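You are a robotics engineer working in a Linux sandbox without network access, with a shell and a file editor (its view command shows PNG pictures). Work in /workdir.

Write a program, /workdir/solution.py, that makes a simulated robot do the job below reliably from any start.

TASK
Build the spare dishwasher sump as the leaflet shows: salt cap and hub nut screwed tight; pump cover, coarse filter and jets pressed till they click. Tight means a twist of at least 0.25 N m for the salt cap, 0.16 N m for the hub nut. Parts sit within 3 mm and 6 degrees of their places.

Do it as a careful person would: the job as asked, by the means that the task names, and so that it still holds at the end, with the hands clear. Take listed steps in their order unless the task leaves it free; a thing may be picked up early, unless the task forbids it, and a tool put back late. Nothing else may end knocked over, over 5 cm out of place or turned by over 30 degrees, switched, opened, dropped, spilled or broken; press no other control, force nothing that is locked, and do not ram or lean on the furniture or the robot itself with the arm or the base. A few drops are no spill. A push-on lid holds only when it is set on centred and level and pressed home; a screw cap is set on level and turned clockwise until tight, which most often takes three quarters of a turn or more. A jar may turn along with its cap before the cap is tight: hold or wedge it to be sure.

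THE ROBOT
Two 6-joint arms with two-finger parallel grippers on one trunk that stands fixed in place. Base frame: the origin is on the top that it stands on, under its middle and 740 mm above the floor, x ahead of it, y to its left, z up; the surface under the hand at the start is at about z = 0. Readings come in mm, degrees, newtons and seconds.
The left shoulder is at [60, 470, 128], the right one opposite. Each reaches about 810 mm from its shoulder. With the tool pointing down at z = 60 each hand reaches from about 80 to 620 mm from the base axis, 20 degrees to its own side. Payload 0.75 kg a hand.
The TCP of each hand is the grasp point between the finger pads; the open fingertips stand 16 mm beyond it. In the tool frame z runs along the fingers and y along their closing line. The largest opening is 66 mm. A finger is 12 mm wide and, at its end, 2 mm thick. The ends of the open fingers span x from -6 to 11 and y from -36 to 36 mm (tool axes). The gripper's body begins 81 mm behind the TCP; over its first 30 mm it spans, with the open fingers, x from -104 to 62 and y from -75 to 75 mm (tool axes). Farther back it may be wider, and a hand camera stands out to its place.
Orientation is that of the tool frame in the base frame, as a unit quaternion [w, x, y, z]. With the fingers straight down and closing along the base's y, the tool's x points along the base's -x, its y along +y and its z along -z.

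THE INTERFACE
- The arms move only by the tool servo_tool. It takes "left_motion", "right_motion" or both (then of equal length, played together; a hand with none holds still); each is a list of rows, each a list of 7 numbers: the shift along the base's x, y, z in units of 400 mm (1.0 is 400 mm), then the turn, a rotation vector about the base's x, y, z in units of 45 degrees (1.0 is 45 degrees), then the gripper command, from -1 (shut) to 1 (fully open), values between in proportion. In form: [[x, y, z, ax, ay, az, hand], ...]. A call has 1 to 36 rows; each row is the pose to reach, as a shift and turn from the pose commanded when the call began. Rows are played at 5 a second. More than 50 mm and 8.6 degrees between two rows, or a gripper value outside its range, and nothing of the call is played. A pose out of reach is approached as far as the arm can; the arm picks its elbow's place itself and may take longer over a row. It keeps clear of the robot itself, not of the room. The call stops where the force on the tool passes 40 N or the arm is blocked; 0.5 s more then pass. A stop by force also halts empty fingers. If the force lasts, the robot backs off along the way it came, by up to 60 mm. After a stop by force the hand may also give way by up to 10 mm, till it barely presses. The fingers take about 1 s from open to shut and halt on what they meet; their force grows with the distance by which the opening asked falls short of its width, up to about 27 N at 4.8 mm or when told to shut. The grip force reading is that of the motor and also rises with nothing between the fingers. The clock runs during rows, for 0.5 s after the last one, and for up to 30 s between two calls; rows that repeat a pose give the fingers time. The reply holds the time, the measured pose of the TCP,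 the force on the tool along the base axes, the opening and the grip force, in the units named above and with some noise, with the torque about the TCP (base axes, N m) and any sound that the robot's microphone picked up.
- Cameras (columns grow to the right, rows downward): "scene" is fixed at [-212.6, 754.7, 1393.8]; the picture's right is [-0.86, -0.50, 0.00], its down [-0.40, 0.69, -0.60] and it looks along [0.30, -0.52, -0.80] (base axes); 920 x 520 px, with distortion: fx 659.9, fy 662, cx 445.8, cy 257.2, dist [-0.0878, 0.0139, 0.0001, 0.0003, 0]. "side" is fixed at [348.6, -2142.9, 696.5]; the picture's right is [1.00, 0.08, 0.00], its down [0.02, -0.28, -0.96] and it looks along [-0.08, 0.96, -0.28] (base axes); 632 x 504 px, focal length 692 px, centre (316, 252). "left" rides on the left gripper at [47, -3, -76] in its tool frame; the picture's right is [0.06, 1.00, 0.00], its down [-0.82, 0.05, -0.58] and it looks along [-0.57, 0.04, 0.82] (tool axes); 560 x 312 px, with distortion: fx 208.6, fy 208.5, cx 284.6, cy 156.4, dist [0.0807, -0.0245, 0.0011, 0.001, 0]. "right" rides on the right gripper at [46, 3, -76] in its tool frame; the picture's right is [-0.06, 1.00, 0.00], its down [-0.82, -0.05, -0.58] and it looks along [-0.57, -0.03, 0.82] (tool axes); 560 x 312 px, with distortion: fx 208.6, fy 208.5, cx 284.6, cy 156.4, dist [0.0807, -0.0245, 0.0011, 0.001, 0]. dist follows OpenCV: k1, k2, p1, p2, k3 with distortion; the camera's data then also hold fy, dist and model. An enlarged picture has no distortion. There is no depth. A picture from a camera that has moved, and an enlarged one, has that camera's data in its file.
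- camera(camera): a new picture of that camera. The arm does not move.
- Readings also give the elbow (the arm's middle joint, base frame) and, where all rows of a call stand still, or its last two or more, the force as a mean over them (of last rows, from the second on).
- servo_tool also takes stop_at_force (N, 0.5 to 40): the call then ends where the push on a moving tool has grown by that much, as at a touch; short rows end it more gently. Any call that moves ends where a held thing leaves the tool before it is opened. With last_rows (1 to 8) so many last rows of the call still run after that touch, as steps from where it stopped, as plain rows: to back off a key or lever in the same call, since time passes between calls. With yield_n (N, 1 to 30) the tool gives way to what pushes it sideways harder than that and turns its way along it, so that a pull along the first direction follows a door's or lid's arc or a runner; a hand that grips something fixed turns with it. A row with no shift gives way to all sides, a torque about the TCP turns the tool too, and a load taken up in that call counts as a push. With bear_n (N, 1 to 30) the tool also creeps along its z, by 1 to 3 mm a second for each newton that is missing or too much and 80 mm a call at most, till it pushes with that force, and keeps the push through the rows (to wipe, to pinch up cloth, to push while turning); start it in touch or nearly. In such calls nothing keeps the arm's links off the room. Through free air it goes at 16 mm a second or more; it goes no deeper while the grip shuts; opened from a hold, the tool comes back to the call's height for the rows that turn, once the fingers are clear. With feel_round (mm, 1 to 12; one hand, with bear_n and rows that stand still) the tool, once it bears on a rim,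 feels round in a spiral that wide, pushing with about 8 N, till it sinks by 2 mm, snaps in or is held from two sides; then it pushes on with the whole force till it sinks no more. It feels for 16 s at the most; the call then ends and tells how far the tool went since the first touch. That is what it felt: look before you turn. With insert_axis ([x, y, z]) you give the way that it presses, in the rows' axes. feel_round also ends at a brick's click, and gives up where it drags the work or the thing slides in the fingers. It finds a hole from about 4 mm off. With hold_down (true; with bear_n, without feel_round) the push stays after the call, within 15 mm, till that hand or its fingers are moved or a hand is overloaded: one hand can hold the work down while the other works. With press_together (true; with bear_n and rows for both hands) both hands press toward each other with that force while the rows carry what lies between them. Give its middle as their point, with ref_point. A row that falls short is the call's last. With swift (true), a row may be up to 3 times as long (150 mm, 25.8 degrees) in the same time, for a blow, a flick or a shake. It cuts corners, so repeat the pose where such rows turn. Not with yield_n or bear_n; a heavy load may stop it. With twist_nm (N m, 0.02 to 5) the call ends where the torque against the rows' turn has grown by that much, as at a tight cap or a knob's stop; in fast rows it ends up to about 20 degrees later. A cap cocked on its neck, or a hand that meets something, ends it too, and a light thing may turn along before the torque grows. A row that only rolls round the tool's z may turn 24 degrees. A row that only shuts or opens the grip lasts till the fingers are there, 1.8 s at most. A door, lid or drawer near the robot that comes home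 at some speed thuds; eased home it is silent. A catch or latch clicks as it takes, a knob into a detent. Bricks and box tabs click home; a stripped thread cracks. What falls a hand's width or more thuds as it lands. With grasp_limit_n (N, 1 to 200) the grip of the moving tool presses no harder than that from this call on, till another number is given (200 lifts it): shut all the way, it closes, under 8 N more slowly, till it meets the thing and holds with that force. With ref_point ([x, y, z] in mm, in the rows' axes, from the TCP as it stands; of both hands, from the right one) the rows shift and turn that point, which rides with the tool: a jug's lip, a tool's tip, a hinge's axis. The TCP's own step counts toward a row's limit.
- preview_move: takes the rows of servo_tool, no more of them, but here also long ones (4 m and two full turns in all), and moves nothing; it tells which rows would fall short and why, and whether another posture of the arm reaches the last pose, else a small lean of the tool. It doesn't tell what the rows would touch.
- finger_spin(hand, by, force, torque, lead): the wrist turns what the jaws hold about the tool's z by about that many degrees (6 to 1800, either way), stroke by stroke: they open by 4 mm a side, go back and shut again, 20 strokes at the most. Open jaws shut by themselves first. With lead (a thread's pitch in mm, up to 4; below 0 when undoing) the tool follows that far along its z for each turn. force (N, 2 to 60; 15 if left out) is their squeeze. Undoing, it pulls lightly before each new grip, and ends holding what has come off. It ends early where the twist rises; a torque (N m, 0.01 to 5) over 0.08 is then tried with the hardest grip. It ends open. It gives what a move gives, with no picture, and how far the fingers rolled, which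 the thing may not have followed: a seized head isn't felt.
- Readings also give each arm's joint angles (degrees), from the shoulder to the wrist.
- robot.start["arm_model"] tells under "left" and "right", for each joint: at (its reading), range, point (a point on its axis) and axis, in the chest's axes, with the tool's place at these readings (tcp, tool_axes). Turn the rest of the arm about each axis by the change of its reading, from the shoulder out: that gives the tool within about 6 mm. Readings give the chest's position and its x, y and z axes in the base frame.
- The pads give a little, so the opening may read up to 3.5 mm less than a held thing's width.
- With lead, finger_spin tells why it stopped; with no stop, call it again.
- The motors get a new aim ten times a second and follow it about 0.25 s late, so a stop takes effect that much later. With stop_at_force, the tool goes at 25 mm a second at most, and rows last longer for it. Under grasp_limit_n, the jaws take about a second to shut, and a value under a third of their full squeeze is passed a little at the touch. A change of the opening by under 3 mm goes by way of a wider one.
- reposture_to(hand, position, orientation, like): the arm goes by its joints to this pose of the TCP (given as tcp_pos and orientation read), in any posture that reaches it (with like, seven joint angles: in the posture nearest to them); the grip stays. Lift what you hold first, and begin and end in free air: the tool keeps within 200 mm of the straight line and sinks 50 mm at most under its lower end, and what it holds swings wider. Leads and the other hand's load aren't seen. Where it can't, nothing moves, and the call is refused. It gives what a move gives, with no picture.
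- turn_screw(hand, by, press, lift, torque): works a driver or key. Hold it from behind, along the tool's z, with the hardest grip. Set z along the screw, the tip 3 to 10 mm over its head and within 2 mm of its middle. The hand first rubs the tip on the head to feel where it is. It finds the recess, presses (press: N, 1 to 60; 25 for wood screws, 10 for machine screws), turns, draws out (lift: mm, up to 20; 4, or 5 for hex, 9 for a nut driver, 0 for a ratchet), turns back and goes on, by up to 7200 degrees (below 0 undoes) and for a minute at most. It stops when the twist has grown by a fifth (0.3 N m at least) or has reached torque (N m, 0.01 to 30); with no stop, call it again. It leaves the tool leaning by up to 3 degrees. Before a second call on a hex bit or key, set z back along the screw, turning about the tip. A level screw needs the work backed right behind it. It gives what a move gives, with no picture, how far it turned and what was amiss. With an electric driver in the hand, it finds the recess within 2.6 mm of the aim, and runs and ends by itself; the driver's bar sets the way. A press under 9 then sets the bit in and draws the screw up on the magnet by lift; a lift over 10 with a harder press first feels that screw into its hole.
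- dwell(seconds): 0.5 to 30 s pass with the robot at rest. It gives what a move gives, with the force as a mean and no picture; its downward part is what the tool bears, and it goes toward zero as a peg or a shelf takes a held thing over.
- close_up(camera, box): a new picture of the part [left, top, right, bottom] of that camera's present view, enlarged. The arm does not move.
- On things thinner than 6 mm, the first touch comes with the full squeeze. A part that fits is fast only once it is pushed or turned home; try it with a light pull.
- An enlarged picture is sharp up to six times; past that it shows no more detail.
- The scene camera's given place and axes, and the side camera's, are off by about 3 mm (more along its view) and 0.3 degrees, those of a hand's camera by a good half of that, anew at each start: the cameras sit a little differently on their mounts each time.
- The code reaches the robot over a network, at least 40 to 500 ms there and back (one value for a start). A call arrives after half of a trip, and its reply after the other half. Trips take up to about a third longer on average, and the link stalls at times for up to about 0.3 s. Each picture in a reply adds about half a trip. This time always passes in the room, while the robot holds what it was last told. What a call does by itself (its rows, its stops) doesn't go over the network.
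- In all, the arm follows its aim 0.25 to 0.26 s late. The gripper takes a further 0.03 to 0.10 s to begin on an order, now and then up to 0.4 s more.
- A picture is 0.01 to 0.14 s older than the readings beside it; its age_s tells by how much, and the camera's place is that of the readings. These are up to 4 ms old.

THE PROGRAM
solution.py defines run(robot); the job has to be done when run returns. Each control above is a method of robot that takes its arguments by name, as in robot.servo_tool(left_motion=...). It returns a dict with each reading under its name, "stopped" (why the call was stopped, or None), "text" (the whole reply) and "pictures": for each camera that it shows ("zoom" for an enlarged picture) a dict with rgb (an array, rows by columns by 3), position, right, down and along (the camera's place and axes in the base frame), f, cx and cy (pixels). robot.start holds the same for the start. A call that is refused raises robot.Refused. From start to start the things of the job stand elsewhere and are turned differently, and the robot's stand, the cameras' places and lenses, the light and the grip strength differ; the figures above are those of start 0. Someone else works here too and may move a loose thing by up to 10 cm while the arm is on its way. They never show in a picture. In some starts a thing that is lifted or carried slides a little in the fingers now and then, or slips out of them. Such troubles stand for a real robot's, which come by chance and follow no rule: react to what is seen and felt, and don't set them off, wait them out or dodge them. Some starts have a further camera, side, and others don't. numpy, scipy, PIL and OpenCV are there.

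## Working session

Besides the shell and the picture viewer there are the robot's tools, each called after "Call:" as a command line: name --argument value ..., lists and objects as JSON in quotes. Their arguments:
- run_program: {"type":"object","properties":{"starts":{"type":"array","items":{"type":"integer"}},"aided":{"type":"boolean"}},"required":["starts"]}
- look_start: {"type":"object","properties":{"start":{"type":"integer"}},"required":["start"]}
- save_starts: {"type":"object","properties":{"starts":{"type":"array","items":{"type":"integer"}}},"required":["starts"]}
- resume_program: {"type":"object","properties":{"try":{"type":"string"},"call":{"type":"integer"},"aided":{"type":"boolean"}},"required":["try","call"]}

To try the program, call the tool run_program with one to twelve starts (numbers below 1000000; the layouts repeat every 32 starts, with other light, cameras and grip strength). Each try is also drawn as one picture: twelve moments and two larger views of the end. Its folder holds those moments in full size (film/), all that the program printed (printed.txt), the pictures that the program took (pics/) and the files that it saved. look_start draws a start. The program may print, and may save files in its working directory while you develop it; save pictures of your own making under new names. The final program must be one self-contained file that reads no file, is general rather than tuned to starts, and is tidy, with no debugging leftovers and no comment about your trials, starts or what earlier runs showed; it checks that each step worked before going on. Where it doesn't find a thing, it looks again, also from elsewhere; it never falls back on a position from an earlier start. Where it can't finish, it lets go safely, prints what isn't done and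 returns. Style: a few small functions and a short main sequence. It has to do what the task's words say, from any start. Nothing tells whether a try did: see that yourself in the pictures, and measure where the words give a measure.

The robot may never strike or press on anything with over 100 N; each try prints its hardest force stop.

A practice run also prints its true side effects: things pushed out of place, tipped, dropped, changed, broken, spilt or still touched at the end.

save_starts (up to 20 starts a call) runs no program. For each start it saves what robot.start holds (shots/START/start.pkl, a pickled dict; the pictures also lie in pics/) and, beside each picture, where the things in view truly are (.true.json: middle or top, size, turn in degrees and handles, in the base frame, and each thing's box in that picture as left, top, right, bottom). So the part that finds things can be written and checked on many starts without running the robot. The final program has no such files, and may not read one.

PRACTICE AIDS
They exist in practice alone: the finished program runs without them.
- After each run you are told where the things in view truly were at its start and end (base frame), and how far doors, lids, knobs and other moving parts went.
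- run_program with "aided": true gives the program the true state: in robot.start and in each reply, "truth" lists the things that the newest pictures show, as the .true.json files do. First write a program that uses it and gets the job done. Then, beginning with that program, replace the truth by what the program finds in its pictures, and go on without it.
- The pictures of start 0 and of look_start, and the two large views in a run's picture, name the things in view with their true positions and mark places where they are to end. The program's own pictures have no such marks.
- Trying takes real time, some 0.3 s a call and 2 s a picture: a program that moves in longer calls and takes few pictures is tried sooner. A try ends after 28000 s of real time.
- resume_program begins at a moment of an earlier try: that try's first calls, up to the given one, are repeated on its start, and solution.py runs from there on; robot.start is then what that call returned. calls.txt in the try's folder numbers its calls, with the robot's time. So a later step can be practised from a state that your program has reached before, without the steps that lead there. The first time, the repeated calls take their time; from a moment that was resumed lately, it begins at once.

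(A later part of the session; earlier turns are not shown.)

Call:
run_program --starts '[50,56,35]'

```text
start 50: the program ran to its end; ended at 1655 s after 952 calls; force stops 7, the hardest at 61 N; side effects: none; picture: runs/017_start50/film.png
truly, at the start (base frame, mm): sump base middle [339.0, -86.0, 66.0], turned -92.0 degrees; pump impeller middle [191.0, -274.0, 14.0], turned -89.0 degrees; fine filter middle [190.0, 101.0, 25.0], turned -79.0 degrees; flat sieve middle [347.0, 199.0, 8.0], turned -94.0 degrees; salt seal middle [445.0, -329.0, 4.0], turned -92.0 degrees; thrust ring middle [290.0, -267.0, 5.0], turned -93.0 degrees; spray arm middle [184.0, -98.0, 12.0], turned -82.0 degrees; hub washer middle [403.0, -267.0, 4.0], turned -92.0 degrees; pump cover middle [183.0, -359.0, 14.0], turned -82.0 degrees; coarse filter middle [130.0, 194.0, 32.0], turned -126.0 degrees; salt cap middle [563.0, -365.0, 10.0], turned -51.0 degrees; hub nut middle [458.0, 145.0, 10.0], turned -89.0 degrees; blue jet middle [292.0, -341.0, 8.0], turned -114.0 degrees; blue jet middle [335.0, -427.0, 8.0], turned -61.0 degrees; blue jet middle [282.0, -382.0, 8.0], turned -104.0 degrees; blue jet middle [245.0, -261.0, 8.0], turned -101.0 degrees
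truly, at the end (base frame, mm): sump base middle [314.0, -111.0, 66.0], turned -100.0 degrees; pump impeller middle [256.0, -178.0, 24.0], turned -69.0 degrees; fine filter middle [311.0, -25.0, 35.0], turned -76.0 degrees; flat sieve middle [310.0, -25.0, 48.0], turned -120.0 degrees; salt seal middle [343.0, -212.0, 44.0], turned -102.0 degrees; thrust ring middle [315.0, -111.0, 87.0], turned -139.0 degrees; spray arm middle [315.0, -112.0, 103.0], turned -100.0 degrees; hub washer middle [315.0, -112.0, 113.0], turned 16.0 degrees; pump cover middle [257.0, -177.0, 47.0], turned -76.0 degrees; coarse filter middle [311.0, -25.0, 46.0], turned -121.0 degrees; salt cap middle [342.0, -213.0, 58.0], turned 86.0 degrees; hub nut middle [315.0, -111.0, 128.0], turned -116.0 degrees; blue jet middle [299.0, -196.0, 115.0], turned -96.0 degrees; blue jet middle [330.0, -28.0, 115.0], turned -11.0 degrees; blue jet middle [306.0, -161.0, 115.0], turned -45.0 degrees; blue jet middle [324.0, -63.0, 115.0], turned 53.0 degrees
Trying again: the thrust ring did not go home.
Trying again: the right hand was stopped on its way to [ 340. -281.   48.].
Trying again: the right hand was stopped on its way to [ 340. -282.   48.].
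Trying again: the right hand was stopped on its way to [ 340. -281.   47.].
Trying again: the right hand was stopped on its way to [ 340. -281.   47.].
Trying again: the right hand was stopped on its way to [ 340. -281.   47.].
Trying again: the right hand was stopped on its way to [ 340. -282.   47.].
Trying again: the right hand was stopped on its way to [ 340. -281.   48.].
Stopped: the orange jet could not be fitted. Not fitted: orange jet.
calls 952 cpu 290

start 56: the program ran to its end; ended at 0 s after 0 calls; force stops 0; side effects: none; picture: runs/017_start56/film.png
truly, at the start (base frame, mm): sump base middle [355.0, -94.0, 66.0], turned -92.0 degrees; pump impeller middle [260.0, -277.0, 14.0], turned -97.0 degrees; fine filter middle [224.0, 100.0, 25.0], turned -85.0 degrees; flat sieve middle [350.0, 155.0, 8.0], turned -99.0 degrees; salt seal middle [433.0, -289.0, 4.0], turned -99.0 degrees; thrust ring middle [319.0, -289.0, 5.0], turned -92.0 degrees; spray arm middle [164.0, -93.0, 12.0], turned -74.0 degrees; hub washer middle [365.0, -285.0, 4.0], turned -90.0 degrees; pump cover middle [173.0, -364.0, 14.0], turned -84.0 degrees; coarse filter middle [201.0, 217.0, 32.0], turned -60.0 degrees; salt cap middle [506.0, -396.0, 10.0], turned -56.0 degrees; hub nut middle [450.0, 116.0, 10.0], turned -100.0 degrees; blue jet middle [414.0, -366.0, 8.0], turned -75.0 degrees; blue jet middle [232.0, -396.0, 8.0], turned -111.0 degrees; blue jet middle [296.0, -344.0, 8.0], turned -121.0 degrees; blue jet middle [281.0, -384.0, 8.0], turned -91.0 degrees
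truly, at the end (base frame, mm): sump base middle [355.0, -94.0, 66.0], turned -92.0 degrees; pump impeller middle [260.0, -277.0, 14.0], turned -97.0 degrees; fine filter middle [224.0, 100.0, 25.0], turned -85.0 degrees; flat sieve middle [350.0, 155.0, 8.0], turned -99.0 degrees; salt seal middle [433.0, -289.0, 4.0], turned -99.0 degrees; thrust ring middle [319.0, -289.0, 5.0], turned -92.0 degrees; spray arm middle [164.0, -93.0, 12.0], turned -74.0 degrees; hub washer middle [365.0, -285.0, 4.0], turned -90.0 degrees; pump cover middle [173.0, -364.0, 14.0], turned -84.0 degrees; coarse filter middle [201.0, 217.0, 32.0], turned -60.0 degrees; salt cap middle [506.0, -396.0, 10.0], turned -56.0 degrees; hub nut middle [450.0, 116.0, 10.0], turned -100.0 degrees; blue jet middle [414.0, -366.0, 8.0], turned -75.0 degrees; blue jet middle [232.0, -396.0, 8.0], turned -111.0 degrees; blue jet middle [296.0, -344.0, 8.0], turned -121.0 degrees; blue jet middle [281.0, -384.0, 8.0], turned -91.0 degrees
Stopped: the right hand has no free way to [ 290. -423.  270.]. Not fitted: pump impeller, pump cover, fine filter, flat sieve, coarse filter, salt seal, salt cap, thrust ring, spray arm, hub washer, hub nut, orange jet, blue jet, blue jet, blue jet, blue jet, orange jet.
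 File "solution.py", line 670, in travel
    raise Trouble(f"the {arm.name} hand has no free way to {target[:3, 3].round()}")
<run_path>.Trouble: the right hand has no free way to [ 290. -423.  270.]

calls 0 cpu 0

start 35: the program ran to its end; ended at 1489 s after 905 calls; force stops 0; side effects: none; picture: runs/017_start35/film.png
truly, at the start (base frame, mm): sump base middle [361.0, -80.0, 66.0], turned -89.0 degrees; pump impeller middle [230.0, -339.0, 14.0], turned -92.0 degrees; fine filter middle [126.0, 67.0, 25.0], turned -117.0 degrees; flat sieve middle [350.0, 206.0, 8.0], turned -99.0 degrees; salt seal middle [434.0, -281.0, 4.0], turned -87.0 degrees; thrust ring middle [314.0, -271.0, 5.0], turned -69.0 degrees; spray arm middle [166.0, -122.0, 12.0], turned -89.0 degrees; hub washer middle [366.0, -259.0, 4.0], turned -92.0 degrees; pump cover middle [115.0, -317.0, 14.0], turned -62.0 degrees; coarse filter middle [211.0, 193.0, 32.0], turned -81.0 degrees; salt cap middle [501.0, -377.0, 10.0], turned -63.0 degrees; hub nut middle [450.0, 157.0, 10.0], turned -128.0 degrees; blue jet middle [282.0, -320.0, 8.0], turned -85.0 degrees; blue jet middle [178.0, -368.0, 8.0], turned -110.0 degrees; blue jet middle [262.0, -284.0, 8.0], turned -90.0 degrees; blue jet middle [300.0, -366.0, 8.0], turned -113.0 degrees
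truly, at the end (base frame, mm): sump base middle [347.0, -96.0, 66.0], turned -93.0 degrees; pump impeller middle [298.0, -168.0, 24.0], turned -126.0 degrees; fine filter middle [333.0, -10.0, 35.0], turned -133.0 degrees; flat sieve middle [333.0, -10.0, 48.0], turned -118.0 degrees; salt seal middle [387.0, -194.0, 44.0], turned -105.0 degrees; thrust ring middle [348.0, -96.0, 87.0], turned -88.0 degrees; spray arm middle [348.0, -97.0, 103.0], turned -94.0 degrees; hub washer middle [348.0, -97.0, 113.0], turned -123.0 degrees; pump cover middle [298.0, -169.0, 47.0], turned -94.0 degrees; coarse filter middle [333.0, -10.0, 46.0], turned 172.0 degrees; salt cap middle [386.0, -194.0, 58.0], turned -42.0 degrees; hub nut middle [348.0, -96.0, 128.0], turned -150.0 degrees; blue jet middle [343.0, -182.0, 115.0], turned -41.0 degrees; blue jet middle [351.0, -47.0, 115.0], turned -112.0 degrees; blue jet middle [345.0, -147.0, 115.0], turned -78.0 degrees; blue jet middle [353.0, -12.0, 115.0], turned 139.0 degrees
Trying again: the left hand was stopped on its way to [175.   4. 270.].
Trying again: the orange jet did not go home.
Trying again: the right hand was stopped on its way to [356.  -0. 188.].
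calls 905 cpu 225
```

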